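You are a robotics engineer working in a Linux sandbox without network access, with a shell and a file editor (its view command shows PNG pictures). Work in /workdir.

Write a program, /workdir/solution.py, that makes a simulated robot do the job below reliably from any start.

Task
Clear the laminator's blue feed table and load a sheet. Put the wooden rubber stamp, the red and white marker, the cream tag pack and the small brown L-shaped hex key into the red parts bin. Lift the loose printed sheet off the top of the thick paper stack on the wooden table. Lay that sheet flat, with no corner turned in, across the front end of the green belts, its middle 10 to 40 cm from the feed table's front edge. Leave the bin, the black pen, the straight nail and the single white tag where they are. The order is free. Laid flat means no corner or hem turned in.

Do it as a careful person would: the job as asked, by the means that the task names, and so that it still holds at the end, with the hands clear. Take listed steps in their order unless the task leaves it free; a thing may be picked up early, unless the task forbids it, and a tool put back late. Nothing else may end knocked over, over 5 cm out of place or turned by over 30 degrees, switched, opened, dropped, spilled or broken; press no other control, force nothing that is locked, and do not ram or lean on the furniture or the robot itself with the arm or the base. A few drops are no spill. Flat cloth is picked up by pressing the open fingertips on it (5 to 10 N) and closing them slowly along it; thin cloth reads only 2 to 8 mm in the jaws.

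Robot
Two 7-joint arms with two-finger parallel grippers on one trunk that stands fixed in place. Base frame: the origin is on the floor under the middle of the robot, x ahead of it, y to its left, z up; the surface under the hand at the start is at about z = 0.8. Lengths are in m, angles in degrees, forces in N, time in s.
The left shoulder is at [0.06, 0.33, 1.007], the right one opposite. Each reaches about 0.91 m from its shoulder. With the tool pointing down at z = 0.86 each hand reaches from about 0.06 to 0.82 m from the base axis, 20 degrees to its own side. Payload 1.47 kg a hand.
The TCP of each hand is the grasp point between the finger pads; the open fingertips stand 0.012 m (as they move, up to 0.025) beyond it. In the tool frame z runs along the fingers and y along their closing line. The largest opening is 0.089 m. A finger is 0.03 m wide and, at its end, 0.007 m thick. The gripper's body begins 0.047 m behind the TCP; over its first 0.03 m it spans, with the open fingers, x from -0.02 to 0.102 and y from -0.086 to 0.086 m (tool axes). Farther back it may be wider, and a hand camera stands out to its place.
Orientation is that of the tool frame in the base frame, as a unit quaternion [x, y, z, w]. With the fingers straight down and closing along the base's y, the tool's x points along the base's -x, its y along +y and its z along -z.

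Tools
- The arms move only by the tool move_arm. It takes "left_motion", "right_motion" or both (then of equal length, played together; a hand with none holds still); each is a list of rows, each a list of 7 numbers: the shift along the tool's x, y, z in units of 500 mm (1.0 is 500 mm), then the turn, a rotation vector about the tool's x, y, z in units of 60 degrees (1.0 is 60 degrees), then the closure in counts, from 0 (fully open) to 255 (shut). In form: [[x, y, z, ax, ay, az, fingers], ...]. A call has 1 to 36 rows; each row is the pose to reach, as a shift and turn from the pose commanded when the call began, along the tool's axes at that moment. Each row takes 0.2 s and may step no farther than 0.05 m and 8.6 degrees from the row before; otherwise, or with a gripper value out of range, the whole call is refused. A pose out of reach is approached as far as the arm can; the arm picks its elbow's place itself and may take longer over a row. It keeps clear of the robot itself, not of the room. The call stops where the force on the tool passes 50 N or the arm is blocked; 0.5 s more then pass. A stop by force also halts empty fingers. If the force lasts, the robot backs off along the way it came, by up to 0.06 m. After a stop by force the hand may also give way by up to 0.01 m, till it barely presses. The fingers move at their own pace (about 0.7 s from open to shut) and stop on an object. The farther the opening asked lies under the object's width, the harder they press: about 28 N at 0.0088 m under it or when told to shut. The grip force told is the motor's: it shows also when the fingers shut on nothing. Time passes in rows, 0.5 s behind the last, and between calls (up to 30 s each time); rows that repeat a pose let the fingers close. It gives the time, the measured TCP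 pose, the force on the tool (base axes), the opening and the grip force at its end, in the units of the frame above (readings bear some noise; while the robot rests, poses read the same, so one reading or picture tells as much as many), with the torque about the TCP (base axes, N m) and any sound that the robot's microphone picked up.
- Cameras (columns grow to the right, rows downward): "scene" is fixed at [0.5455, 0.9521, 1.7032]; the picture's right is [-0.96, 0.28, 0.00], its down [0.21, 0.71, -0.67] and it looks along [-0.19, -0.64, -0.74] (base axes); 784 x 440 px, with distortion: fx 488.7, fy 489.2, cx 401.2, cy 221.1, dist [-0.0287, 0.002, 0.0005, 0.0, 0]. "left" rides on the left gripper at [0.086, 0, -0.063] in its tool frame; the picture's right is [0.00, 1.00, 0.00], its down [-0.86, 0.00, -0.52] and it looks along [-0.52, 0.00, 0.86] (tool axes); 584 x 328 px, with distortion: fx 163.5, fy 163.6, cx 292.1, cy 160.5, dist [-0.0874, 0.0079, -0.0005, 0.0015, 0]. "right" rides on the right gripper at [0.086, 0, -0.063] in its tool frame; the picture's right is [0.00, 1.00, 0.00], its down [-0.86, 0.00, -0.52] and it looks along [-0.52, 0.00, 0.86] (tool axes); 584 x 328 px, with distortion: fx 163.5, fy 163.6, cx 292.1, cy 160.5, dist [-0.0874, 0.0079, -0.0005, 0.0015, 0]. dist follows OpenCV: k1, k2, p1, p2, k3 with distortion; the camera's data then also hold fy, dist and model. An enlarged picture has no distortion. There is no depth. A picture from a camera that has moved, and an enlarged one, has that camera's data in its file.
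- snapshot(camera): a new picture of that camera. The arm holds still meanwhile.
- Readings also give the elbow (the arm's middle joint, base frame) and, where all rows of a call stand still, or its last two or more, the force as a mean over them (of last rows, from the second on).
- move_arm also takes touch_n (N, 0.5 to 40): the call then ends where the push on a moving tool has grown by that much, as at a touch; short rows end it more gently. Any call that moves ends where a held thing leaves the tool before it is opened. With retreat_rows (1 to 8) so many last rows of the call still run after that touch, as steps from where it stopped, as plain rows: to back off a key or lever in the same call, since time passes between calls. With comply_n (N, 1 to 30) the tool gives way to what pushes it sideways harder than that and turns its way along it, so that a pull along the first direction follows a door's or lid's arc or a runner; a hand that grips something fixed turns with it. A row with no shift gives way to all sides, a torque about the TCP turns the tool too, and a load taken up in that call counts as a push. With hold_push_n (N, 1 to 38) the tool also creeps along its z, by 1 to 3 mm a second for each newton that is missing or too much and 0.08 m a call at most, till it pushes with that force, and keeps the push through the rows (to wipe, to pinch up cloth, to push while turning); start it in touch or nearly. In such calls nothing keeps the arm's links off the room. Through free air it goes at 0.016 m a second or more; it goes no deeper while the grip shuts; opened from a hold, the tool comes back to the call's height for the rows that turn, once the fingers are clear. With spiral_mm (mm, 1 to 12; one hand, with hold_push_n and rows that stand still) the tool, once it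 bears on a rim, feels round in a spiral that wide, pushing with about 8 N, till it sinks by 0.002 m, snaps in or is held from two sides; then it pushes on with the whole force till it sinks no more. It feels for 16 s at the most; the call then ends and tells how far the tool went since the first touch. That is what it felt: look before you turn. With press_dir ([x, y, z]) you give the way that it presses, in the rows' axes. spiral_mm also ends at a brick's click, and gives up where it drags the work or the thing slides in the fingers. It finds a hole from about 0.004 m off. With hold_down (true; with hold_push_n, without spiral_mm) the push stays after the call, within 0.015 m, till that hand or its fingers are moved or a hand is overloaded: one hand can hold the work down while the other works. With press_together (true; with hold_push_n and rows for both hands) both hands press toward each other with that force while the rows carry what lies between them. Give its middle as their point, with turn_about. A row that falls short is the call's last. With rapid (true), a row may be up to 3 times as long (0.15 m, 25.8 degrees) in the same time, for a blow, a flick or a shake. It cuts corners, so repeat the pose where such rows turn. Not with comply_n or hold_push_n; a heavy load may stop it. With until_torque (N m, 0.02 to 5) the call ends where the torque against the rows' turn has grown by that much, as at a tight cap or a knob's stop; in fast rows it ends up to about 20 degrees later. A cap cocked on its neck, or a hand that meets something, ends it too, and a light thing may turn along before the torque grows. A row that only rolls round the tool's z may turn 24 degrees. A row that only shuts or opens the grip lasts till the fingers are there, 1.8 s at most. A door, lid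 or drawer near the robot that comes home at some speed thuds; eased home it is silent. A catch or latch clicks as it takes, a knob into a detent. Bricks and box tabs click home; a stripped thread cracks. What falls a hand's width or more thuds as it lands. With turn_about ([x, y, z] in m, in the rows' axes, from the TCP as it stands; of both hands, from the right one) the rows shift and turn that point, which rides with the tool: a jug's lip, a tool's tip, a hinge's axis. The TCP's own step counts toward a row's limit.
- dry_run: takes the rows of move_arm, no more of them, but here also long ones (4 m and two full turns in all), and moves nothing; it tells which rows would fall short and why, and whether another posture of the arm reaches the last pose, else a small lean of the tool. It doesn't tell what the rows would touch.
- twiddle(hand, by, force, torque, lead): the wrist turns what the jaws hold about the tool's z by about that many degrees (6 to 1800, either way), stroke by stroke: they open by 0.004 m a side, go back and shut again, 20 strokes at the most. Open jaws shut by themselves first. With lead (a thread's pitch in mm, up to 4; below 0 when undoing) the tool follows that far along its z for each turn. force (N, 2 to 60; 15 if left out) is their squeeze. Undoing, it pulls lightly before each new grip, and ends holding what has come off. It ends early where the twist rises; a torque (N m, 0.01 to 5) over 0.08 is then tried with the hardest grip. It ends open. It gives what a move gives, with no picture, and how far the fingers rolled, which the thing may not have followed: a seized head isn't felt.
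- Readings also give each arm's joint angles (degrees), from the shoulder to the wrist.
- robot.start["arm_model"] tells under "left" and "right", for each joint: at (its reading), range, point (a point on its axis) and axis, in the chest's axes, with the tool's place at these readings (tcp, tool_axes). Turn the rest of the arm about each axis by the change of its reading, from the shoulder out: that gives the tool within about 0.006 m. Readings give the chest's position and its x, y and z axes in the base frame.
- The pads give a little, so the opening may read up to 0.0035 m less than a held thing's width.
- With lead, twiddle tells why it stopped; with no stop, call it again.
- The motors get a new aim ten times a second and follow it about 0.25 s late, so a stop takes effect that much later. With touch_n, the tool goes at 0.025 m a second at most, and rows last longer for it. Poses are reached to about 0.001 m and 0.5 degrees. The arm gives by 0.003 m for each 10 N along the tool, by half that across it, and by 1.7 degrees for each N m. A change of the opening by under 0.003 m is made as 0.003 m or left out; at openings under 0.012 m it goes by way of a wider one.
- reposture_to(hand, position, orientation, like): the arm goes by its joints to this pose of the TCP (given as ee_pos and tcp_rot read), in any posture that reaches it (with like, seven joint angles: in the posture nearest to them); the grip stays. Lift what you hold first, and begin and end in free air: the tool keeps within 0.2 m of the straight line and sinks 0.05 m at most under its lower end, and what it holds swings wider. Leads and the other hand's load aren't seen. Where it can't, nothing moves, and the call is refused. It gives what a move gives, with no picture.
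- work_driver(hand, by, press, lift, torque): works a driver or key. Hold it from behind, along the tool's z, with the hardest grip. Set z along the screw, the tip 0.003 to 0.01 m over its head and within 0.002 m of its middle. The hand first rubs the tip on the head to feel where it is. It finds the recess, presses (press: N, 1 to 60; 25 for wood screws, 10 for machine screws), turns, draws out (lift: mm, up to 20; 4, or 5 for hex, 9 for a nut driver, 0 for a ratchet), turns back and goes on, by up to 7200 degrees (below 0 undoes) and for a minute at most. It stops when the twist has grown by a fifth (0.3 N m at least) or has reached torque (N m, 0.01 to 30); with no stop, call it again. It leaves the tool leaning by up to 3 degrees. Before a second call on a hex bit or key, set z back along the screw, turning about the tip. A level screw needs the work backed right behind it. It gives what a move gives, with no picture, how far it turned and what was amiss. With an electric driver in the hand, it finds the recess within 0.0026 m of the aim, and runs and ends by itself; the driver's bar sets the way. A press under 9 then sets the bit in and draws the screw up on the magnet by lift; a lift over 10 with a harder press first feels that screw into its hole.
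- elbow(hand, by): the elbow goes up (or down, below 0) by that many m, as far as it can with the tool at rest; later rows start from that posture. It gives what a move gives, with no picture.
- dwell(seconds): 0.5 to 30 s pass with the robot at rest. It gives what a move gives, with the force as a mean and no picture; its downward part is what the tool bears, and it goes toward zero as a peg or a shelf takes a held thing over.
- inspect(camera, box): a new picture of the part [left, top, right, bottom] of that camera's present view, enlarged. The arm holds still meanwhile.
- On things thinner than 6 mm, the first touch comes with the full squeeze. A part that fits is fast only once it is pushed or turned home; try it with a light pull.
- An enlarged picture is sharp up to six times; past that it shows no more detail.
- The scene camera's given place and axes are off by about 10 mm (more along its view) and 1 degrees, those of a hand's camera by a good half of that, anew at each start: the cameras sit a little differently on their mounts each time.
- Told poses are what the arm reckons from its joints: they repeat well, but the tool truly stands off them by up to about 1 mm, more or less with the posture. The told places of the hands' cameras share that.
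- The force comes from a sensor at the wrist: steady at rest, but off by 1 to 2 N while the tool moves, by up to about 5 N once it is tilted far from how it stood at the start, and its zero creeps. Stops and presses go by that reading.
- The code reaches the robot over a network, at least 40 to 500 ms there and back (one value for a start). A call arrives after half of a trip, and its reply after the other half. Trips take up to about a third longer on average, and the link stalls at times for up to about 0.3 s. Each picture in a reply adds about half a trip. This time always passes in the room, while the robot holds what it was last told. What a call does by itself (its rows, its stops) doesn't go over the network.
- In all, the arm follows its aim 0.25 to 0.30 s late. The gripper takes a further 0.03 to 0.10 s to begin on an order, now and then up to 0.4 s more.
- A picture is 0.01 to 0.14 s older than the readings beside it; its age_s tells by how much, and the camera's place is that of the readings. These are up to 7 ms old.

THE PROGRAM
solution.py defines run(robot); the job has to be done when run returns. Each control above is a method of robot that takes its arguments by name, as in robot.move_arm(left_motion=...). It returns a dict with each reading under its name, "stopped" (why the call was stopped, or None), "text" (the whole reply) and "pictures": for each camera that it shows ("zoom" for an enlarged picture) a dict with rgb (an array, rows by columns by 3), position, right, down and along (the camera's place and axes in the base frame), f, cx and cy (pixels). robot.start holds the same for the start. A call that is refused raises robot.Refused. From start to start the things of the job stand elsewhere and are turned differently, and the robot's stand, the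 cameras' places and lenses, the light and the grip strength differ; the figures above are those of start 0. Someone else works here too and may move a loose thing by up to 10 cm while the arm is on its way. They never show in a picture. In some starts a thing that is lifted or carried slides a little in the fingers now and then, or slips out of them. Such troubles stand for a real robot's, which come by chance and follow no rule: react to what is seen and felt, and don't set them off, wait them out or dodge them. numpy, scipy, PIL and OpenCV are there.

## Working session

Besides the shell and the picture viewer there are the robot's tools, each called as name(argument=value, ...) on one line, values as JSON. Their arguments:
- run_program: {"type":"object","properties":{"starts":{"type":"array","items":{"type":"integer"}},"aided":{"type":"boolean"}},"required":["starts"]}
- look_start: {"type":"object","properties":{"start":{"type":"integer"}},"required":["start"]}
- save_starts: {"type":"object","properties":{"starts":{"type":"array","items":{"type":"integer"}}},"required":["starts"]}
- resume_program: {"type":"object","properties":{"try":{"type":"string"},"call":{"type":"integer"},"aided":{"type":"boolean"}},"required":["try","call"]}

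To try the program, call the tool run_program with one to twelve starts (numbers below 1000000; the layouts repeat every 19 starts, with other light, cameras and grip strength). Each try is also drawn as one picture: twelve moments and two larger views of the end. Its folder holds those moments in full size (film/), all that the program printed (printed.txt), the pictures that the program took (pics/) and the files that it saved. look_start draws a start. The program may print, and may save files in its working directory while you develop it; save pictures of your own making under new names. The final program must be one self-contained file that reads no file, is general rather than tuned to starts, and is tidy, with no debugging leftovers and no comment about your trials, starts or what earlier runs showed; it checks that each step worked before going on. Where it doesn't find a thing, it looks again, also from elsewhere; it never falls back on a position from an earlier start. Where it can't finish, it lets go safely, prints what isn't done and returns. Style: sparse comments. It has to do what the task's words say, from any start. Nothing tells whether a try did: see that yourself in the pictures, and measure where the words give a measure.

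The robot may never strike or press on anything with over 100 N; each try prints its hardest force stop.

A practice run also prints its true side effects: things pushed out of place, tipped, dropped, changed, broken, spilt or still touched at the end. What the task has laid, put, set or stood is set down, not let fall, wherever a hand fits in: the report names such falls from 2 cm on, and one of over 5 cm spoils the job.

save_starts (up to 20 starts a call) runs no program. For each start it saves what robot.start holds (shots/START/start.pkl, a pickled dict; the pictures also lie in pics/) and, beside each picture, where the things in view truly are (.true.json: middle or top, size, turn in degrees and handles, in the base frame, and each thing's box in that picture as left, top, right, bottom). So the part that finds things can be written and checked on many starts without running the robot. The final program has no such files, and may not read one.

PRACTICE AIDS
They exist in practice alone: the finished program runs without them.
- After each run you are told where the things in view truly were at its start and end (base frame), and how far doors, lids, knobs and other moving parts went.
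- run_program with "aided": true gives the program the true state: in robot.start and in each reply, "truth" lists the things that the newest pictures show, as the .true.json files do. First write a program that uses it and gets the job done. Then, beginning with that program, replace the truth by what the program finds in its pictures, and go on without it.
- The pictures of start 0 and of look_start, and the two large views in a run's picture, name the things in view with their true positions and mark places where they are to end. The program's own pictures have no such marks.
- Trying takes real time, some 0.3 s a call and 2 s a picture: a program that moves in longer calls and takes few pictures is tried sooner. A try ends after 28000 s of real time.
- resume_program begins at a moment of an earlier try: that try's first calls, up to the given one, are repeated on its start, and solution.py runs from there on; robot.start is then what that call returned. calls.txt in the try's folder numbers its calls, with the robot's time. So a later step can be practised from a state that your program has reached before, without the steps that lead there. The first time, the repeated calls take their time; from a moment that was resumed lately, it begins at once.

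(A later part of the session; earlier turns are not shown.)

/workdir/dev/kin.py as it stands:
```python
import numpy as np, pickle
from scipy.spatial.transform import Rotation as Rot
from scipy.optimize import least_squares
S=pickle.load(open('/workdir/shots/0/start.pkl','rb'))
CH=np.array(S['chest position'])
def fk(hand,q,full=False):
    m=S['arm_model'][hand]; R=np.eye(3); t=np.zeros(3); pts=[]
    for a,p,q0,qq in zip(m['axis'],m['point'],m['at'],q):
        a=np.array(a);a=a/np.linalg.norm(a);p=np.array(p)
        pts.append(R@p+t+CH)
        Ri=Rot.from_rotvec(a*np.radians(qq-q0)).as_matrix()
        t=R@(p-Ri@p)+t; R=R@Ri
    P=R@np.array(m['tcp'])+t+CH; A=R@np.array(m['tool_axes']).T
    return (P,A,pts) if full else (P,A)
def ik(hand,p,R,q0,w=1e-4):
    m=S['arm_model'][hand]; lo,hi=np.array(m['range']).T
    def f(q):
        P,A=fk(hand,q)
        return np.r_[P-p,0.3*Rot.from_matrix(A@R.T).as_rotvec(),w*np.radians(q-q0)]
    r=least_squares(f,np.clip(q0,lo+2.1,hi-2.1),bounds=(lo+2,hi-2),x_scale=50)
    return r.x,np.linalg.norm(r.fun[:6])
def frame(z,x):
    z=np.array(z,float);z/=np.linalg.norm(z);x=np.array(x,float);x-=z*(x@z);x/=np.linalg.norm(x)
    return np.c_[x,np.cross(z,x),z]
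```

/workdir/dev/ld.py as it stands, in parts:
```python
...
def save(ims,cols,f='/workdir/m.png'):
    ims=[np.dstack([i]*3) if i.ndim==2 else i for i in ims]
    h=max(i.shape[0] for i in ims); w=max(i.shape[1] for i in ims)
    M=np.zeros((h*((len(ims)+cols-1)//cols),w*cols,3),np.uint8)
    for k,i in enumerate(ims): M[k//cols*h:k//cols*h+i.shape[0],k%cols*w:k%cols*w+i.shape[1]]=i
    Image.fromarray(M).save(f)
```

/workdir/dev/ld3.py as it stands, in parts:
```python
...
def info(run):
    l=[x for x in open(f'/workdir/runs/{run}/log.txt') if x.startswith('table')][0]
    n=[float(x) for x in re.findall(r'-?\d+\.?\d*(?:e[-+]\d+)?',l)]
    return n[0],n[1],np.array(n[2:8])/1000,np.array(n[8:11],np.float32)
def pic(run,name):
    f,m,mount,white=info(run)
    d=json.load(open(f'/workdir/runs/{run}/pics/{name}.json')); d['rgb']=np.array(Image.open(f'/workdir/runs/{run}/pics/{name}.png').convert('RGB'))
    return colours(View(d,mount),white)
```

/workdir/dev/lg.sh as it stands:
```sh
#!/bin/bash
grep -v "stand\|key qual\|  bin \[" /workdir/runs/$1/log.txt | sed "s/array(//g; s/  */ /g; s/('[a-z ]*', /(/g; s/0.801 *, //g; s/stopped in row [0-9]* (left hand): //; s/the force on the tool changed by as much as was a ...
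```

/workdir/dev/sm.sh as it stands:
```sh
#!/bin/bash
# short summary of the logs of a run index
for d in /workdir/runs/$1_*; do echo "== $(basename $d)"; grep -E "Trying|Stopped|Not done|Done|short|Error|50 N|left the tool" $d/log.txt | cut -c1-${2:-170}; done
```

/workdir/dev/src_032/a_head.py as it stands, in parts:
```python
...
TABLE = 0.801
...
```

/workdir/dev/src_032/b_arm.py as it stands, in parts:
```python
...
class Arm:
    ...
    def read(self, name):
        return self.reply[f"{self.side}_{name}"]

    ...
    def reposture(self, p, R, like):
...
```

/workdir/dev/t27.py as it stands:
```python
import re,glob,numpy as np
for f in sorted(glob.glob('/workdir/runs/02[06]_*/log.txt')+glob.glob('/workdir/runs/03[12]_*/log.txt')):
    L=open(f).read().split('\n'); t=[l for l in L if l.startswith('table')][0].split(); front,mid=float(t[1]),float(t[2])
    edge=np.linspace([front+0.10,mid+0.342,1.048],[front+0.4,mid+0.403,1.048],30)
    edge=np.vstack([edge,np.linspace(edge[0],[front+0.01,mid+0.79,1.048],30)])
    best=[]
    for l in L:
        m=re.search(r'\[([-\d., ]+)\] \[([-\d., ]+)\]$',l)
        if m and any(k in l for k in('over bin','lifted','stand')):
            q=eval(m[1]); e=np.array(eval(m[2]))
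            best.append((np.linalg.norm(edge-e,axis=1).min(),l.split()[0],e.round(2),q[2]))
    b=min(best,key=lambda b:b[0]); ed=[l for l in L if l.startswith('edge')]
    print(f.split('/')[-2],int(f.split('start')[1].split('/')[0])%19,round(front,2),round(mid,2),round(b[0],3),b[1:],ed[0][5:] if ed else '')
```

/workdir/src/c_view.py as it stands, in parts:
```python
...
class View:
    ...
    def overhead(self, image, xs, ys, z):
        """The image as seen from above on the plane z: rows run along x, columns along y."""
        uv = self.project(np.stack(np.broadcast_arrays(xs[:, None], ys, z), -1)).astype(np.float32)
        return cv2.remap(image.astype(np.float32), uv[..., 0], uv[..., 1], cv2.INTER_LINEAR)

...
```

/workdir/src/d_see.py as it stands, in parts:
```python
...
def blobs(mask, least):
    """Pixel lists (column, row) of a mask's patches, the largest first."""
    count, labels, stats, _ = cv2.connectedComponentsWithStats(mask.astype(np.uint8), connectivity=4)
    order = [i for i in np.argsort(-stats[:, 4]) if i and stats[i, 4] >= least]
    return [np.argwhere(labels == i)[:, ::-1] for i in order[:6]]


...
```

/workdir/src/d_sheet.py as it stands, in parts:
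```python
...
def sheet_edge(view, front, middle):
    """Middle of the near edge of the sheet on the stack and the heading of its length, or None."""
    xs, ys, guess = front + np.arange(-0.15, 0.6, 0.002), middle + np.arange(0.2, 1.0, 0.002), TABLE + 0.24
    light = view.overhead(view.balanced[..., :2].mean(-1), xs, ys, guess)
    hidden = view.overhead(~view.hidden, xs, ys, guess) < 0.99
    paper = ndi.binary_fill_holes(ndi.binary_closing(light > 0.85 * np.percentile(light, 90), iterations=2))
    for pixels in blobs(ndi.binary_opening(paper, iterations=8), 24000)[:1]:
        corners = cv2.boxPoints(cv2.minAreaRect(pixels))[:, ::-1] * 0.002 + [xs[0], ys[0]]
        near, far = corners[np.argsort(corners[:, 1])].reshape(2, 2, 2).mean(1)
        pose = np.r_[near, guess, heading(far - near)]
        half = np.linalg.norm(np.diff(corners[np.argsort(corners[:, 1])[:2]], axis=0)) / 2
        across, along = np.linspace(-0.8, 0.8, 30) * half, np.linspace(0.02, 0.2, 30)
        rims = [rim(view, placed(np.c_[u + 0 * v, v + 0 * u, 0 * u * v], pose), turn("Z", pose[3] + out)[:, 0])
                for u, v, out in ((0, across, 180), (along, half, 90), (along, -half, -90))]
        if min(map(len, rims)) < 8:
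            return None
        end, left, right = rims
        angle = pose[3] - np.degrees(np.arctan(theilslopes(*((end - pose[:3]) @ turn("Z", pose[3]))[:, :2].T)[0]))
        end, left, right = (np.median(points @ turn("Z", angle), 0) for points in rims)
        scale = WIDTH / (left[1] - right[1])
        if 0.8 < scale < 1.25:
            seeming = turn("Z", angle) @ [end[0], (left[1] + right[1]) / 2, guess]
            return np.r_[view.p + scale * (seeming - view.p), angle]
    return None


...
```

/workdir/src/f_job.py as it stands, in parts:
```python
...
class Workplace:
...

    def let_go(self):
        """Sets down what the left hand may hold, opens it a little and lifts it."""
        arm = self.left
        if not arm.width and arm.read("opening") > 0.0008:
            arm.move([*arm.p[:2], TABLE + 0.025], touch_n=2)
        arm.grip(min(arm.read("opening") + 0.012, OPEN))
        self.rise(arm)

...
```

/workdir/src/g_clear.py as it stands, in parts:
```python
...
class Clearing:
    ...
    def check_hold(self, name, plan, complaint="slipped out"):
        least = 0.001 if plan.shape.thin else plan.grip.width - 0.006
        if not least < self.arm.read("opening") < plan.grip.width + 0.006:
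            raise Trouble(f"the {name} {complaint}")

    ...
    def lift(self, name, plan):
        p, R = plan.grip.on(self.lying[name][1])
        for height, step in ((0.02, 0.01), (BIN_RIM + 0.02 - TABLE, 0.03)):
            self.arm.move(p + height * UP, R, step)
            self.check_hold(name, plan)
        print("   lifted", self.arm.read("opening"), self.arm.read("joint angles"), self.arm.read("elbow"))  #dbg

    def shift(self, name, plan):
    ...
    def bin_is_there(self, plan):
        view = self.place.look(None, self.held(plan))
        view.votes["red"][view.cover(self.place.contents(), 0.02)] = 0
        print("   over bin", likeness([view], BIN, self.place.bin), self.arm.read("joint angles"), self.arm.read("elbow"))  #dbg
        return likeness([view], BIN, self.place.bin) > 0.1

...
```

```bash
cd /workdir && dev/sm.sh 033; sed -i 's#03\[12\]_#03[3-9]_#; s#glob.glob(./workdir/runs/02\[06\]_\*/log.txt.)+##' dev/t27.py; python3 dev/t27.py; for s in 159 164 166 184; do echo == $s; dev/lg.sh 033_start$s 200 | grep -v "^plan\|sheet \[" ; done
```

```text
== 033_start152
Done.
== 033_start153
Done.
== 033_start154
Done.
== 033_start155
Done.
== 033_start156
Done.
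== 033_start157
Done.
== 033_start159
   stop left stopped in row 10 (left hand): the held thing left the tool; the commanded pose is now the [0.6003, 0.201, 1.0115] [-0.1, 0.0, -0.4] 0.0
Trying again: the tag pack slipped out.
Done.
== 033_start164
   stop left stopped in row 7 (left hand): the held thing left the tool; the commanded pose is now the  [0.5572, 0.1553, 0.9906] [0.2, -0.4, 0.3] 0.0
Trying again: the tag pack slipped out.
Done.
== 033_start165
Done.
== 033_start166
   stop left stopped in row 4 (left hand): the held thing left the tool; the commanded pose is now the  [0.4276, 0.2334, 0.9421] [0.2, 0.9, -0.2] 0.0
Trying again: the tag pack slipped out.
Done.
== 033_start169
Done.
== 033_start184
Trying again: the tag pack is no longer where it lay.
Done.
033_start152 0 0.19 0.12 0.241 ('over', array([0.29, 0.25, 1.17]), -6.5) [  0.4414   0.4877   1.0458 101.4337]
033_start153 1 0.19 0.22 0.296 ('over', array([0.27, 0.32, 1.22]), 2.7) [  0.4415   0.5883   1.0448 101.4158]
033_start154 2 0.19 0.12 0.235 ('over', array([0.3 , 0.26, 1.17]), -7.4) [  0.4411   0.4874   1.0462 101.441 ]
033_start155 3 0.19 0.11 0.236 ('over', array([0.28, 0.28, 1.2 ]), 12.1) [  0.442    0.4872   1.0458 101.4966]
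033_start156 4 0.19 0.17 0.267 ('over', array([0.3 , 0.28, 1.18]), -10.4) [  0.4414   0.5371   1.0484 101.1818]
033_start157 5 0.19 0.16 0.28 ('over', array([0.29, 0.26, 1.18]), -18.8) None
033_start159 7 0.19 0.12 0.24 ('over', array([0.3 , 0.25, 1.17]), -17.3) [  0.4423   0.4878   1.0489 101.4271]
033_start164 12 0.19 0.12 0.184 ('over', array([0.32, 0.3 , 1.15]), -118.7) [  0.4432   0.4884   1.0442 101.5752]
033_start165 13 0.24 0.07 0.173 ('over', array([0.32, 0.26, 1.14]), 9.7) [  0.4908   0.4373   1.0467 101.3099]
033_start166 14 0.19 0.17 0.257 ('over', array([0.3 , 0.29, 1.18]), -1.0) [  0.4428   0.5378   1.0458 101.5048]
033_start169 17 0.19 0.11 0.237 ('over', array([0.3 , 0.25, 1.17]), -11.9) [  0.4419   0.4881   1.045  101.6503]
033_start184 13 0.24 0.07 0.165 ('over', array([0.32, 0.27, 1.14]), 14.5) [  0.4919   0.437    1.0464 101.6737]
== 159
table 0.19100000000000006 0.11632396533908838 [ 3.0058 -3.9715 0.5481 -1.6561 -6.8082 -2.5073] [1.0486 1. 0.9983]
survey {'stamp': ([ 0.5476, 0.1622, -58.1381])), 'tag pack': ([ 0.4345, 0.3232, -171.7367])), 'marker': ([0.4471, 0.1834, 2.5655])), 'hex key': ([ 0.3667, 0.0295, 98.7644]))}
 key grips [(1, 22, 25, -180, 18, 6), (0, 3, 1, -180, 22, 6), (0, 57, -3, -90, 18, 6), (0, 3, -21, -90, 18, 6)] (1, 22, 25, -180, 18, 6) -87 99
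close hex key [ 1.2919 -2.8617 0. -0.1913] 
 key grips [(1, 22, 25, -180, 16, 6), (0, 3, 1, -180, 23, 6), (0, 57, -3, -90, 16, 6), (0, 3, -21, -90, 16, 6)] (1, 22, 25, -180, 16, 6) -90 99
close hex key [0.1576 0.1864 0. 0.499 ] 
 stop left touch[0.3624, 0.0001, 0.8255] [-0.5, 0.0, 0.3] 0.0381
 down [-0.0003 -0.0005 -0.002 ] [-0.5, 0.0, 0.3]
 gripped [-0.0003 -0.0005 -0.002 ] 0.0218 [-0.2, 2.2, 7.6]
 lifted 0.0218 [53.7, -4.7, -6.0, 121.0, -0.6, 63.4, -33.1] [0.0813, 0.3109, 1.3031]
 over bin 0.5435540069686411 [32.5, 40.6, -25.3, 64.7, 12.9, 57.3, 10.3] [0.263, 0.2269, 1.198]
 put [ 0. 0. -0.] 0.0218 [-0.3, 0.0, -0.1]
 in bin hex key [ 0.7548 0.137 0.805 -2.1368] [ 0.7496 0.1426 0.805 179.7628]
survey {'stamp': ([ 0.5471, 0.1624, -56.3035])), 'tag pack': ([ 0.4346, 0.3236, -171.1139])), 'marker': ([0.4469, 0.1832, 2.5655]))}
close marker [ 0.2523 -2.0673 0. 0.4276] 
 down [0. 0. 0.] [-0.2, -0.2, -0.4]
 gripped [0. 0. 0.] 0.0167 [-0.2, -0.1, -0.2]
 lifted 0.0167 [44.3, -20.6, -19.0, 137.9, -15.7, 52.0, 37.7] [0.0312, 0.382, 1.299]
 over bin 0.9540540540540541 [22.1, 47.6, -17.3, 48.7, 23.0, 78.6, -53.5] [0.298, 0.2501, 1.1681]
 stop left touch [0.7344, 0.1207, 0.8382] [-0.1, -0.3, 0.4] 0.0167
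 put [0.0005 0.0002 0.0035] 0.0167 [-0.1, -0.3, 0.4]
 in bin marker [ 0.7385 0.1164 0.805 -62.2756] [ 0.7364 0.1163 0.8087 -61.663 ]
survey {'stamp': ([ 0.5476, 0.1634, -57.214 ])), 'tag pack': ([ 0.4344, 0.3236, -171.1139]))}
close tag pack [-1.1035 -2.8081 -0. 0. ] 
 down [0. 0. 0.] [-0.2, -0.1, -0.3]
 gripped [0. 0. 0.] 0.0381 [-0.5, -0.1, 0.3]
 lifted 0.0381 [34.2, -56.0, -26.9, 163.6, -48.9, 46.5, 49.2] [-0.1059, 0.472, 1.2099]
 stop left the held thing left the tool; the commanded pose is now the [0.6003, 0.201, 1.0115] [-0.1, 0.0, -0.4] 0.0
Trying again: the tag pack slipped out.
 in bin tag pack None [ 0.7308 0.1112 0.805 -0.2428]
survey {'stamp': ([ 0.5473, 0.1643, -58.1517])), 'tag pack': ([ 0.5877, 0.2288, -163.0178]))}
close tag pack [8.8949 1.606 0. 0.6228] 
 down [0. 0. 0.] [0.0, -0.1, -0.3]
 gripped [0. 0. 0.] 0.0391 [0.4, -0.1, -0.4]
 lifted 0.0391 [22.2, 12.5, -12.5, 101.3, -1.9, 58.7, 28.8] [0.1691, 0.298, 1.2822]
 over bin 0.5216494845360825 [25.6, 49.0, -9.2, 44.8, 0.3, 73.0, 20.3] [0.2938, 0.2269, 1.16]
 stop left touch [0.7521, 0.0848, 0.8622] [-0.1, -0.2, 0.1] 0.0391
 put [ 0.0008 -0.0003 0.0016] 0.0391 [-0.1, -0.2, 0.1]
 in bin tag pack [ 0.7181 0.0834 0.8172 179.1357] [ 0.7303 0.0856 0.8172 -179.98 ]
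survey {'stamp': ([ 0.5475, 0.1641, -58.1517]))}
close stamp [-1.8846 -1.4381 0. -2.7724] 
 down [0. 0. 0.] [0.0, -0.1, -0.3]
 gripped [0. 0. 0.] 0.0313 [-0.2, 0.3, 0.3]
 lifted 0.0313 [33.1, 0.8, -5.0, 110.8, -24.0, 63.7, 83.1] [0.1102, 0.3028, 1.2989]
 over bin 0.7533632286995515 [24.3, 43.5, -6.6, 50.5, -17.0, 75.1, 63.0] [0.281, 0.237, 1.1839]
 stop left touch [0.7512, 0.1525, 0.9005] [0.1, -0.3, 0.1] 0.0313
 put [0.0017 0.0003 0.0202] 0.0313 [0.1, -0.3, 0.1]
 in bin stamp [ 0.735 0.1462 0.8261 -144.8537] [ 0.7539 0.1573 0.8261 -62.4963]
survey {}
edge [ 0.4423 0.4878 1.0489 101.4271]
 pinched [0. 0. 0.] 0.0017 [-0.4, -0.3, -0.3]
laid ([ 0.4395, 0.1141, -90.702 ]), 41340.0) 0.856077862911576
Done.
== 164
table 0.19200000000000006 0.11563961381875595 [ 3.9097 0.1539 0.9817 -8.4294 -7.8203 -3.0968] [1.039 1. 0.9899]
survey {'stamp': ([ 0.6095, 0.1142, 71.0759])), 'tag pack': ([ 0.4287, 0.1866, -123.7367])), 'marker': ([ 0.531 , -0.0276, 6.869 ])), 'hex key': ([ 0.3796, -0.0653, -64.2285]))}
 key grips [(1, 22, -23, 0, 20, 6), (0, 3, 16, 0, 6, 6), (0, 3, 22, 90, 16, 6), (0, 57, 4, 90, -22, 6)] (1, 22, -23, 0, 20, 6) -181 -64
close hex key [ 0.4431 -2.2732 0. 2.5164] 
 stop left touch [0.3778, -0.0426, 0.8247] [0.1, 0.4, 0.5] 0.0381
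 down [ 0.0003 0.0002 -0.0028] [0.1, 0.4, 0.5]
 gripped [ 0.0003 0.0002 -0.0028] 0.0216 [-0.1, 0.6, 7.0]
 lifted 0.0216 [62.9, 3.7, -13.6, 112.1, 1.0, 64.3, -12.7] [0.1028, 0.2732, 1.296]
 over bin 0.922184701218617 [26.9, 47.1, -21.3, 50.8, 12.1, 76.7, -48.8] [0.2902, 0.2349, 1.1709]
 put [ 0. 0. -0.0001] 0.0216 [0.1, 0.0, -0.1]
 in bin hex key [ 0.7453 0.1223 0.805 -56.9443] [ 0.7449 0.1205 0.805 -60.2824]
survey {'stamp': ([ 0.6096, 0.1144, 72. ])), 'tag pack': ([ 0.4286, 0.1867, -124.3595])), 'marker': ([ 0.5303, -0.0272, 6.4415]))}
close marker [ 1.5556 -1.2366 0. -0.0277] 
 down [0. 0. 0.] [0.1, -0.2, 0.3]
 gripped [0. 0. 0.] 0.0167 [0.0, -0.3, 0.5]
 lifted 0.0167 [38.4, 16.7, 2.2, 96.7, -10.8, 58.8, 51.8] [0.1639, 0.245, 1.273]
 over bin 0.8963680387409201 [9.0, 47.1, 11.1, 48.8, 1.4, 76.7, -46.5] [0.305, 0.281, 1.169]
 stop left touch [0.7348, 0.119, 0.8375] [0.1, -0.1, 0.9] 0.0167
 put [ 0.0003 -0. 0.0028] 0.0167 [0.1, -0.1, 0.9]
 in bin marker [ 0.7377 0.1168 0.805 -62.5458] [ 0.735 0.1163 0.8078 -62.5188]
survey {'stamp': ([ 0.61 , 0.1142, -108. ])), 'tag pack': ([ 0.4289, 0.1874, -124.3595]))}
close tag pack [ 0.0642 -0.3071 0. 0.6228] 
 down [0. 0. 0.] [0.0, -0.1, 0.0]
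 gripped [0. 0. 0.] 0.0381 [0.2, -0.3, 0.5]
 lifted 0.0381 [42.2, -16.3, -15.6, 131.1, -17.8, 64.3, 91.1] [0.0451, 0.363, 1.302]
 stop left the held thing left the tool; the commanded pose is now the [0.5572, 0.1553, 0.9906] [0.2, -0.4, 0.3] 0.0
Trying again: the tag pack slipped out.
 in bin tag pack None [0.7303 0.1107 0.805 0.2428]
survey {'stamp': ([ 0.6097, 0.1145, -108. ])), 'tag pack': ([ 0.503 , 0.1643, -152.2633]))}
close tag pack [-0.319 0.5414 -0. 0.6228] 
 down [0. 0. 0.] [0.2, -0.6, 0.1]
 gripped [0. 0. 0.] 0.0392 [0.4, -0.7, 0.1]
 lifted 0.0392 [124.0, -18.8, -97.6, 108.6, -8.5, 76.4, -122.0] [0.16, 0.3851, 1.2822]
 over bin 0.6825396825396826 [175.4, -57.0, -118.7, 49.1, -57.5, 81.2, 36.5] [0.322, 0.3049, 1.1452]
 stop left touch [0.7518, 0.1036, 0.86] [0.0, 0.0, 0.2] 0.0392
 put [ 0.0007 -0. -0.0009] 0.0392 [0.0, 0.0, 0.2]
 in bin tag pack [ 0.7232 0.1018 0.8194 177.1036] [ 0.7299 0.1047 0.8194 -0.9841]
survey {'stamp': ([ 0.6096, 0.1142, -108. ]))}
close stamp [ -4.349 -1.1979 0. 184.6206] 
 down [0. 0. 0.] [0.0, -0.6, 0.4]
 gripped [0. 0. 0.] 0.0313 [0.0, -0.4, 0.5]
 lifted 0.0313 [34.5, 9.2, -12.5, 101.8, -1.9, 54.0, 13.6] [0.1469, 0.2841, 1.2879]
 over bin 0.8066914498141264 [32.7, 42.9, -13.1, 50.8, 0.8, 73.6, 30.4] [0.266, 0.212, 1.1872]
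 put [ 0. 0. -0.0038] 0.0313 [0.0, -0.4, -0.1]
 in bin stamp [ 0.7219 0.0477 0.805 108.898 ] [ 0.7174 0.0469 0.805 -92.1901]
survey {}
edge [ 0.4432 0.4884 1.0442 101.5752]
 pinched [0. 0. 0.] 0.0016 [0.7, -0.1, 0.4]
laid ([ 0.4335, 0.1135, -88.8623]), 39999.0) 0.8416766618269048
Done.
== 166
table 0.19400000000000006 0.16536432570770332 [ 0.9689 -3.0163 8.3863 -2.6237 13.0821 -3.9888] [1.0929 1. 1.0103]
survey {'stamp': ([ 0.4918, 0.1561, -176.3035])), 'tag pack': ([ 0.3946, 0.2211, -157.8683])), 'marker': ([0.5483, 0.0317, 0.4276])), 'hex key': ([ 0.438 , 0.3751, -127.633 ]))}
 key grips [(0, 3, -17, -180, 19, 6), (0, 59, 11, 60, 18, 6), (1, 31, 15, -160, 18, -1)] (0, 3, -17, -180, 19, 6) 210 -128
close hex key [-1.0953 -1.0914 0. 0.1709] 
 stop left touch [0.4265, 0.3609, 0.8268] [0.3, 0.3, 0.1] 0.0188
 down [-0. 0.0004 -0.0002] [0.3, 0.3, 0.1]
 gripped [-0. 0.0004 -0.0002] 0.0032 [-1.4, 1.4, 6.6]
 stop left touch [0.5066, 0.2431, 0.8263] [0.0, 0.1, 0.5] 0.0032
 shifted [ 0.08 -0.1178 0. ] 0.0032
survey {'stamp': ([ 0.4917, 0.1562, -175.3794])), 'tag pack': ([ 0.3942, 0.2209, -158.4911])), 'marker': ([0.5483, 0.0315, 0.4276])), 'hex key': ([ 0.5189, 0.2561, -127.6073]))}
 key grips [(1, 22, 25, -180, 17, 6), (0, 3, 1, -180, 17, 6), (0, 57, 4, 90, 11, 6)] (1, 22, 25, -180, 17, 6) 91 -128
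close hex key [-1.0581 -0.2881 0. 0.1118] 
 stop left touch [0.541, 0.2695, 0.8258] [0.3, 0.1, 0.4] 0.038
 down [ 0.0004 -0.0004 -0.0017] [0.3, 0.1, 0.4]
 gripped [ 0.0004 -0.0004 -0.0017] 0.0216 [-0.6, 0.1, 7.2]
 lifted 0.0216 [14.1, 2.6, -7.2, 113.2, 0.3, 64.1, 59.0] [0.1251, 0.3201, 1.2971]
 over bin 0.950937950937951 [9.3, 43.9, 7.9, 53.5, -8.0, 77.3, -44.7] [0.2959, 0.2839, 1.1819]
 put [ 0. 0. -0.0002] 0.0216 [0.4, 0.3, -0.1]
 in bin hex key [ 0.7323 0.2046 0.805 122.8459] [ 0.7338 0.2055 0.805 119.0757]
survey {'stamp': ([ 0.4915, 0.1563, -176.3035])), 'tag pack': ([ 0.3952, 0.2207, -158.4911])), 'marker': ([0.5482, 0.0317, 0.4276]))}
close marker [-0.1191 -1.7223 0. -0.4276] 
 down [0. 0. 0.] [0.1, 0.7, -0.1]
 gripped [0. 0. 0.] 0.0168 [0.1, 0.5, 0.0]
 lifted 0.0168 [42.7, 10.7, -8.9, 105.7, -7.4, 52.9, 38.0] [0.1432, 0.2649, 1.285]
 over bin 0.9656088791621072 [10.3, 44.0, -1.0, 53.0, 12.3, 77.4, -53.9] [0.2969, 0.2879, 1.1811]
 stop left touch [0.7338, 0.1672, 0.8393] [-0.1, 0.0, 0.2] 0.0168
 put [ 0.0007 -0.0006 0.0027] 0.0168 [-0.1, 0.0, 0.2]
 in bin marker [ 0.7368 0.1627 0.805 -62.5689] [ 0.7336 0.1632 0.8081 -61.7844]
survey {'stamp': ([ 0.4918, 0.156 , -177.2276])), 'tag pack': ([ 0.3945, 0.2209, -157.8683]))}
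close tag pack [9.9175 2.5003 0. 0. ] 
 down [0. 0. 0.] [0.4, 0.7, -0.1]
 gripped [0. 0. 0.] 0.0392 [0.2, 0.9, -0.2]
 stop left the held thing left the tool; the commanded pose is now the [0.4276, 0.2334, 0.9421] [0.2, 0.9, -0.2] 0.0
Trying again: the tag pack slipped out.
 in bin tag pack None [0.7298 0.1608 0.805 0. ]
survey {'stamp': ([0.4916, 0.1565, 6.4552])), 'tag pack': ([ 0.4058, 0.2185, -168. ]))}
close tag pack [5.9664 0.0239 0. 0.6228] 
 down [0. 0. 0.] [0.4, 1.0, -0.2]
 gripped [0. 0. 0.] 0.0392 [0.6, 0.8, -0.2]
 lifted 0.0392 [48.6, -25.0, -27.1, 137.7, -19.9, 58.2, 45.1] [0.0241, 0.4069, 1.2921]
 over bin 0.5714285714285714 [32.8, 47.5, -27.1, 50.8, 14.5, 70.9, 12.9] [0.2809, 0.2159, 1.171]
 stop left touch [0.752, 0.1077, 0.8621] [0.2, 0.8, 0.1] 0.0392
 put [0.0004 0.0002 0.0026] 0.0392 [0.2, 0.8, 0.1]
 in bin tag pack [ 0.7196 0.1076 0.8178 175.5359] [ 0.7302 0.1088 0.8178 -180.3183]
survey {'stamp': ([ 0.4918, 0.1564, -175.3794]))}
close stamp [-0.4809 -1.9746 0. 0.9105] 
 down [0. 0. 0.] [0.4, 0.7, -0.1]
 gripped [0. 0. 0.] 0.0312 [0.4, 1.0, 0.1]
 lifted 0.0312 [47.4, -8.9, -21.3, 118.8, -9.9, 62.8, 42.1] [0.0759, 0.341, 1.3039]
 over bin 0.8708333333333333 [28.3, 39.8, -21.0, 55.2, 10.4, 77.5, 14.4] [0.2668, 0.2401, 1.201]
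 stop left touch [0.7191, 0.1446, 0.8977] [0.3, 0.7, 0.5] 0.0312
 put [ 0.0003 0.0001 -0. ] 0.0312 [0.3, 0.7, 0.5]
 in bin stamp [ 0.7191 0.1403 0.8226 157.6893] [ 0.7215 0.145 0.8226 175.4377]
survey {}
edge [ 0.4428 0.5378 1.0458 101.5048]
 pinched [0. 0. 0.] 0.0016 [2.7, 3.2, -0.6]
laid ([ 0.441 , 0.1629, -90.1764]), 40360.0) 0.8415697068268068
Done.
== 184
table 0.24200000000000005 0.06524389098507878 [-0.5699 -2.0185 3.4884 0.8738 -1.1674 -1.5912] [0.9897 1. 1.0459]
survey {'stamp': ([ 0.5227, 0.2166, -29.5448])), 'tag pack': ([ 0.4931, 0.1252, -164.2633])), 'marker': ([ 0.5555, -0.0871, -27.4206])), 'hex key': ([ 0.3611, 0.0754, 156.9968]))}
 key grips [(1, 22, 25, -180, 18, 6), (0, 3, 1, -180, 18, 6), (0, 57, -3, -90, 18, 6), (0, 3, -21, -90, 18, 6)] (1, 22, 25, -180, 18, 6) 10 157
close hex key [ 0.3977 -0.4149 0. -1.5086] 
 stop left touch [0.3806, 0.0558, 0.8258] [0.2, -0.1, -0.3] 0.0384
 down [ 0.0003 -0.0001 -0.0017] [0.2, -0.1, -0.3]
 gripped [ 0.0003 -0.0001 -0.0017] 0.0218 [-1.0, -0.7, 6.9]
 lifted 0.0218 [51.4, -9.5, -10.4, 125.9, -1.9, 63.4, 17.5] [0.069, 0.334, 1.3051]
 over bin 0.7112526539278131 [23.9, 53.0, -17.2, 43.8, 24.0, 58.9, 6.4] [0.3079, 0.2372, 1.143]
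 put [ 0. 0. -0.0009] 0.0218 [-0.2, 0.2, -0.4]
 in bin hex key [ 0.7999 0.0738 0.805 171.644 ] [ 0.797 0.0818 0.805 -179.4913]
survey {'stamp': ([ 0.5233, 0.216 , 150.4552])), 'tag pack': ([ 0.4928, 0.125 , -164.8861])), 'marker': ([ 0.555 , -0.0873, -26.9931]))}
close marker [-0.0985 -0.4904 0. -0. ] 
 down [0. 0. 0.] [0.3, 0.2, -0.1]
 gripped [0. 0. 0.] 0.0166 [0.1, 0.3, 0.1]
 lifted 0.0166 [48.5, 14.6, -7.3, 107.7, -10.9, 30.1, 23.1] [0.147, 0.2409, 1.2771]
 over bin 0.6815286624203821 [9.9, 53.9, 14.5, 44.8, 10.5, 58.4, -72.8] [0.321, 0.271, 1.138]
 stop left touch [0.7926, 0.0454, 0.8401] [0.2, 0.2, 0.9] 0.0166
 put [ 0. -0.0006 0.0011] 0.0166 [0.2, 0.2, 0.9]
 in bin marker [ 0.8014 0.0352 0.805 -81.3887] [ 0.8019 0.0369 0.8068 -81.4285]
survey {'stamp': ([ 0.5226, 0.2175, -29.5448])), 'tag pack': ([ 0.493 , 0.1243, -164.8861]))}
close tag pack [-0.2 -0.5438 -0. -0.6228] 
 down [0. 0. 0.] [-0.1, 0.1, -0.2]
 gripped [0. 0. 0.] 0.0381 [0.2, -0.7, -0.2]
 lifted 0.0381 [45.3, -7.4, -15.2, 128.4, -28.4, 43.8, 62.6] [0.0791, 0.331, 1.3041]
 over bin 0.8741007194244604 [18.9, 53.0, -5.9, 43.3, 17.3, 61.0, -31.6] [0.313, 0.249, 1.1419]
 stop left touch [0.7995, 0.0728, 0.863] [-0.2, 0.0, 0.7] 0.0381
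 put [0.0003 0.0002 0.0033] 0.0381 [-0.2, 0.0, 0.7]
 in bin tag pack [ 0.7491 0.0619 0.8262 106.9832] [ 0.7842 0.0869 0.8262 137.4793]
survey {'stamp': ([ 0.5235, 0.2178, 150.4552]))}
close stamp [ -1.5488 1.0631 0. -177.2276] 
 down [0. 0. 0.] [-0.1, 0.0, 0.2]
 gripped [0. 0. 0.] 0.0314 [-0.6, 0.5, 0.2]
 lifted 0.0314 [48.0, -10.7, -21.2, 124.3, -36.6, 59.9, 86.6] [0.07, 0.347, 1.304]
 over bin 0.8524590163934426 [25.2, 45.7, -8.8, 52.5, 0.0, 53.4, 12.9] [0.286, 0.232, 1.1742]
 stop left touch [0.7968, 0.0732, 0.8985] [0.1, 0.1, 0.6] 0.0307
 put [ 0.0003 -0. 0.0007] 0.0307 [0.1, 0.1, 0.6]
 in bin stamp [ 0.8075 0.0663 0.8254 -179.7575] [ 0.8019 0.0727 0.8254 99.737 ]
survey {'tag pack': ([ 0.5791, 0.0817, -1.7161]))}
close tag pack None 
Trying again: the tag pack is no longer where it lay.
 in bin tag pack [ 0.749 0.0617 0.8262 106.866 ] [ 0.7486 0.0619 0.8262 106.9832]
survey {}
edge [ 0.4919 0.437 1.0464 101.6737]
 pinched [0. 0. 0.] 0.0016 [-0.1, 0.3, 0.1]
laid ([ 0.4317, 0.0616, -92.0576]), 38738.0) 0.8383033975330015
Done.
```

```bash
cd /workdir/dev && python3 - <<'EOF'
from kin import *
np.set_printoptions(precision=4,suppress=True,linewidth=200)
print(S['arm_model']['left']['range'])
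for q in ([9.9, 53.9, 14.5, 44.8, 10.5, 58.4, -72.8],[4.6, 54.6, 26.5, 46.8, -1.9, 56.2, -66.3],[175.4, -57.0, -118.7, 49.1, -57.5, 81.2, 36.5],[18.9, 53.0, -5.9, 43.3, 17.3, 61.0, -31.6]):
    q=np.array(q); P,A,pts=fk('left',q,True)
    for k in (20,40):
        q2,e=ik('left',P,A,q+k*np.array([0.45,0,-1,0,0.6,0,0]),1e-3)
        Pm,Am=fk('left',(q+q2)/2)
        print(k,q2-q,round(e,5),'elbow',pts[3],fk('left',q2,True)[2][3],'mid dev mm',(Pm-P)*1000,np.degrees(Rot.from_matrix(Am@A.T).magnitude()).round(1))
EOF
```

```text
[[-175.0, 175.0], [-116.0, 118.0], [-175.0, 175.0], [-3.0, 181.0], [-175.0, 175.0], [-95.0, 178.0], [-175.0, 175.0]]
20 [  6.8198  -0.3823 -16.3146  -0.7342  15.1478   1.9182  -4.9447] 0.0 elbow [0.3204 0.2713 1.1387] [0.3159 0.2549 1.1392] mid dev mm [-0.4486  0.357  -2.9849] 0.4
40 [ 13.3055   0.9091 -32.8616  -1.8415  30.0601   5.189   -9.0673] 0.0 elbow [0.3204 0.2713 1.1387] [0.3129 0.2396 1.1353] mid dev mm [ -1.1703   3.0666 -11.7124] 1.4
20 [  6.7685  -1.7575 -15.8357  -0.2497  15.3402   0.6412  -5.5246] 0.0 elbow [0.3232 0.2854 1.1385] [0.3175 0.2684 1.143 ] mid dev mm [-0.7438 -0.3635 -2.9719] 0.4
40 [ 13.9257  -1.7478 -32.3328  -1.0806  30.5659   2.9057 -10.5665] 0.0 elbow [0.3232 0.2854 1.1385] [0.3129 0.2509 1.1424] mid dev mm [ -2.3409   0.4247 -12.1927] 1.5
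20 [ -2.4001  -5.8084  14.7207  -0.7293 -13.7863   5.6864   2.1383] 0.00011 elbow [0.3222 0.3051 1.1455] [0.3306 0.3121 1.1297] mid dev mm [-1.1385 -2.1465 -1.3924] 0.4
40 [ -2.4     -5.6835  14.4472  -0.6727 -13.5141   5.5547   2.123 ] 0.00016 elbow [0.3222 0.3051 1.1455] [0.3304 0.3121 1.1301] mid dev mm [-1.1142 -2.0432 -1.372 ] 0.4
20 [  6.3211   1.5888 -16.3529  -0.9367  14.964    2.5211  -4.4625] 0.0 elbow [0.3128 0.2492 1.1418] [0.3099 0.2343 1.1373] mid dev mm [-0.1339  1.1961 -2.722 ] 0.4
40 [ 11.4893   4.5289 -32.3043  -2.1031  29.6429   6.1907  -7.9958] 0.0 elbow [0.3128 0.2492 1.1418] [0.3086 0.2218 1.1296] mid dev mm [ -0.0539   6.0222 -10.0941] 1.4
```

```bash
cd /workdir && dev/lg.sh 033_start157 200 | tail -12; grep -n "edge" runs/033_start157/log.txt; ls runs/033_start157/pics | tail -8; ls runs/033_start184/pics | tail -22
```

```text
 stop left touch [0.719, 0.1494, 0.8977] [0.2, -0.4, 0.7] 0.0312
 put [0.0008 0. 0.0001] 0.0312 [0.2, -0.4, 0.7]
 in bin stamp [ 0.7146 0.1454 0.8227 -148.0749] [ 0.7207 0.1491 0.8227 -3.3472]
survey {}
edge None
edge [ 0.443 0.5366 1.0425 101.482 ]
 pinched [0. 0. 0.] 0.0016 [0.8, -0.2, 2.3]
 sheet [0. 0. 0.] 0.0016 [27.6, 1.0, 11.3, 81.9, -95.9, 128.8, -9.0]
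 sheet [0. 0. 0.] 0.0016 [16.3, -5.3, 0.6, 73.5, -26.7, 116.7, 5.6]
 sheet [0. 0. 0.] 0.0016 [44.9, 39.7, 10.8, 82.1, -22.7, 83.6, 62.3]
laid ([ 0.4373, 0.1637, -90.5706]), 38812.0) 0.8411061026352289
Done.
77:edge None
79:edge [  0.443    0.5366   1.0425 101.482 ]
152_zoom.json
152_zoom.png
155_left.json
155_left.png
157_left.json
157_left.png
174_zoom.json
174_zoom.png
140_zoom.json
140_zoom.png
144_zoom.json
144_zoom.png
145_zoom.json
145_zoom.png
148_zoom.json
148_zoom.png
151_zoom.json
151_zoom.png
155_zoom.json
155_zoom.png
158_zoom.json
158_zoom.png
159_zoom.json
159_zoom.png
162_zoom.json
162_zoom.png
164_left.json
164_left.png
181_zoom.json
181_zoom.png
```

```bash
cd /workdir && python3 -c "
from PIL import Image
a=[Image.open(f'runs/033_start157/pics/{n}.png') for n in ('155_left','157_left')]+[Image.open(f'runs/033_start184/pics/{n}.png') for n in ('145_zoom','148_zoom')]
W=max(i.width for i in a); H=max(i.height for i in a)
m=Image.new('RGB',(2*W,2*H))
for k,i in enumerate(a): m.paste(i,((k%2)*W,(k//2)*H))
m.save('m.png'); print(m.size)"; cat dev/ld3.py
```

```text
(1168, 656)
exec(open('/workdir/dev/ld.py').read())
import re
np.set_printoptions(precision=3)
def info(run):
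    l=[x for x in open(f'/workdir/runs/{run}/log.txt') if x.startswith('table')][0]
    n=[float(x) for x in re.findall(r'-?\d+\.?\d*(?:e[-+]\d+)?',l)]
    return n[0],n[1],np.array(n[2:8])/1000,np.array(n[8:11],np.float32)
def pic(run,name):
    f,m,mount,white=info(run)
    d=json.load(open(f'/workdir/runs/{run}/pics/{name}.json')); d['rgb']=np.array(Image.open(f'/workdir/runs/{run}/pics/{name}.png').convert('RGB'))
    return colours(View(d,mount),white)
```

View /workdir/m.png

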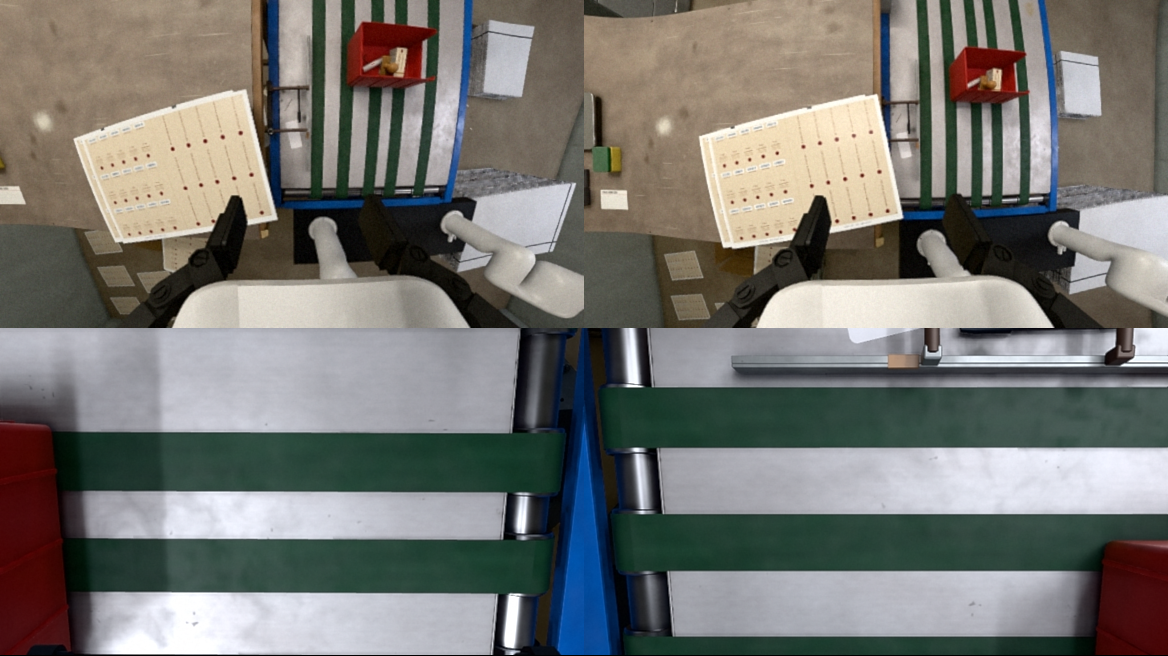

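```bash
cd /workdir && cat dev/ld.py; cat > dev/t28.py <<'EOF'
exec(open('/workdir/dev/ld3.py').read())
run='033_start157'
f,m,mount,white=info(run)
out=[]
for name in ('155_left','157_left'):
    view=pic(run,name)
    xs, ys, guess = f + np.arange(-0.15, 0.6, 0.002), m + np.arange(0.2, 1.0, 0.002), TABLE + 0.24
    light = view.overhead(view.balanced[..., :2].mean(-1), xs, ys, guess)
    paper = ndi.binary_fill_holes(ndi.binary_closing(light > 0.85 * np.percentile(light, 90), iterations=2))
    op=ndi.binary_opening(paper, iterations=8)
    print(name,np.percentile(light,90),[len(b) for b in blobs(op,100)],sheet_edge(view,f,m))
    out.append(np.hstack([light.clip(0,255),paper*255,op*255]))
Image.fromarray(np.vstack(out).astype(np.uint8)).save('/workdir/m.png')
EOF
python3 dev/t28.py
```

```text
exec(''.join(open(f'/workdir/src/{n}.py').read() for n in('a_head','c_view','d_see','d_sheet')))
import pickle,glob,time,json
from PIL import Image
np.set_printoptions(precision=1,suppress=True,linewidth=220)
def load(i):
    D=pickle.load(open(f'/workdir/runs/006_start{i}/D.pkl','rb')); T=D.pop('truth'); x0,y0,_=T['feed belts']['top']; xf=x0-0.25
    V={k:View(d[0]) for k,d in D.items()}
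    for k,d in D.items(): V[k].hand=[q@d[2].T+d[1] for q in hand_parts(d[3])[:5]]
    white=table_white([V['A'],V['B']],xf,y0)
    m,mid=calibrate([V[k] for k in('A','B','C','D','Az0','Az1','Bz0','Cz0','S1')],white,xf,y0)
    for v in V.values(): v.correct(m); colours(v,white)
    return V,T,xf,y0,white,m,mid
def tpose(T,n): return np.r_[T[n]['centre'][:2],TABLE,T[n]['yaw']]
def draw(v,shape,pose,img=None,k=3,col=(255,255,0)):
    if img is None: img=cv2.resize(v.rgb,None,fx=k,fy=k,interpolation=cv2.INTER_CUBIC)
    for ps in shape.parts.values():
        for p in ps:
            uv=(v.project(placed(p,pose))+0.5)*k-0.5
            cv2.polylines(img,[cv2.convexHull(np.round(uv).astype(np.int32))],True,col,1)
    return img
def classimg(v):
    c=v.classes; o=np.zeros((v.h,v.w,3),np.uint8)+60
    for n,col in dict(white=(220,220,220),cream=(255,240,150),wood=(170,110,40),red=(255,0,0)).items(): o[c[n]]=col
    o[v.hidden]=o[v.hidden]//2+np.array([0,0,100],np.uint8)
    return o
def save(ims,cols,f='/workdir/m.png'):
    ims=[np.dstack([i]*3) if i.ndim==2 else i for i in ims]
    h=max(i.shape[0] for i in ims); w=max(i.shape[1] for i in ims)
    M=np.zeros((h*((len(ims)+cols-1)//cols),w*cols,3),np.uint8)
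    for k,i in enumerate(ims): M[k//cols*h:k//cols*h+i.shape[0],k%cols*w:k%cols*w+i.shape[1]]=i
    Image.fromarray(M).save(f)
155_left 209.91492 [36350, 1735, 715, 360, 198] [  0.442   0.537   1.042 101.543]
157_left 228.93344 [35857, 7835] [  0.443   0.537   1.043 101.482]
```

View /workdir/m.png

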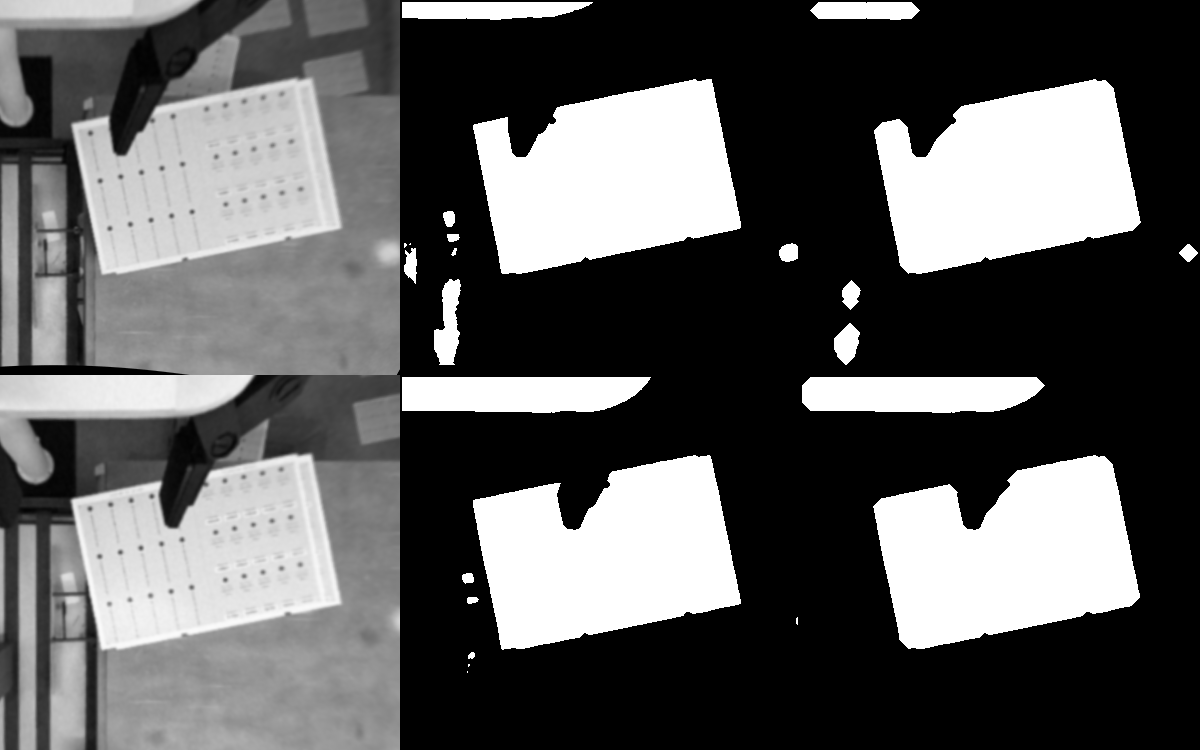

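```bash
cd /workdir && python3 - <<'EOF'
def sub(p, pairs):
    s=open(p).read()
    for old,new in pairs:
        assert s.count(old)==1, (p, old, s.count(old))
        s=s.replace(old,new)
    open(p,'w').write(s)
sub('src/d_sheet.py', [
('''    hidden = view.overhead(~view.hidden, xs, ys, guess) < 0.99
''',''),
('np.linspace(0.02, 0.2, 30)','np.linspace(0.02, 0.28, 42)'),
])
sub('src/f_job.py', [
('''    def let_go(self):''','''    def tuck_elbow(self):
        """Swings the left elbow inward, with the hand in place, while it stands near the stack."""
        arm = self.left
        for _ in range(2):
            if arm.read("elbow")[1] > self.middle + 0.185:
                arm.reposture(arm.p, arm.R, np.add(arm.read("joint angles"), [11, 0, -27, 0, 20, 0, 0]).tolist())
                print("   tucked", arm.read("joint angles"), arm.read("elbow"))  #dbg

    def let_go(self):'''),
])
sub('src/g_clear.py', [
('''            self.check_hold(name, plan)
            if there and self.bin_is_there(plan):
''','''            self.place.tuck_elbow()
            self.check_hold(name, plan)
            if there and self.bin_is_there(plan):
'''),
])
EOF
./build.sh
grep -h "Trying again" runs/0{13,17,20,26,33}_*/log.txt runs/0{13,17,20,26,33}_*/printed.txt 2>/dev/null | sort | uniq -c
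echo; grep -l "Trying again" runs/0{13,17,20,26,33}_*/log.txt | while read f; do echo $f $(grep "Trying again" $f | cut -c15-); done
echo; for f in runs/0{13,17,20,26,33}_*/log.txt; do awk -v f=$f '/^close/ {s=$0; gsub(/[\[\]]/," ",s); n=split(s,a," "); for(i=1;i<=n;i++) if (a[i] ~ /^-?[0-9]/) {x=a[i]; y=a[i+1]; break}; if (x*x+y*y>225) print f, $0; x=0;y=0}' $f; done
```

```text
      9 Trying again: the fingers met something beside the hex key.
      1 Trying again: the fingers met something beside the marker.
      3 Trying again: the hex key is no longer where it lay.
      2 Trying again: the marker is no longer where it lay.
      4 Trying again: the marker slipped out.
      2 Trying again: the marker was missed.
      4 Trying again: the stamp is no longer where it lay.
      2 Trying again: the stamp slipped out.
      4 Trying again: the stamp was missed.
      1 Trying again: the tag pack is no longer where it lay.
     10 Trying again: the tag pack slipped out.

runs/013_start19/log.txt the marker slipped out.
runs/013_start26/log.txt the tag pack slipped out. the tag pack slipped out.
runs/013_start29/log.txt the marker was missed.
runs/017_start104/log.txt the marker slipped out. the stamp slipped out. the stamp is no longer where it lay. the stamp was missed. the stamp was missed. the stamp is no longer where it lay. the stamp is no longer where it lay. the stamp was missed. the stamp is no longer where it lay. the stamp was missed. the hex key is no longer where it lay.
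runs/017_start106/log.txt the marker was missed.
runs/017_start107/log.txt the fingers met something beside the marker.
runs/017_start109/log.txt the fingers met something beside the hex key. the fingers met something beside the hex key. the fingers met something beside the hex key. the fingers met something beside the hex key. the fingers met something beside the hex key. the fingers met something beside the hex key. the fingers met something beside the hex key. the fingers met something beside the hex key. the fingers met something beside the hex key.
runs/017_start110/log.txt the marker slipped out.
runs/017_start97/log.txt the marker slipped out.
runs/020_start114/log.txt the tag pack slipped out. the tag pack slipped out.
runs/020_start116/log.txt the hex key is no longer where it lay. the hex key is no longer where it lay.
runs/020_start119/log.txt the tag pack slipped out.
runs/026_start137/log.txt the marker is no longer where it lay. the marker is no longer where it lay.
runs/026_start138/log.txt the tag pack slipped out. the stamp slipped out.
runs/026_start150/log.txt the tag pack slipped out.
runs/033_start159/log.txt the tag pack slipped out.
runs/033_start164/log.txt the tag pack slipped out.
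runs/033_start166/log.txt the tag pack slipped out.
runs/033_start184/log.txt the tag pack is no longer where it lay.

runs/017_start104/log.txt close hex key [-20.4389   3.7841   0.      -1.9224]
runs/020_start116/log.txt close hex key [-21.1815 -35.7537   0.     179.5903]
runs/020_start116/log.txt close hex key [-20.7686 -35.6197   0.     180.8118]
```

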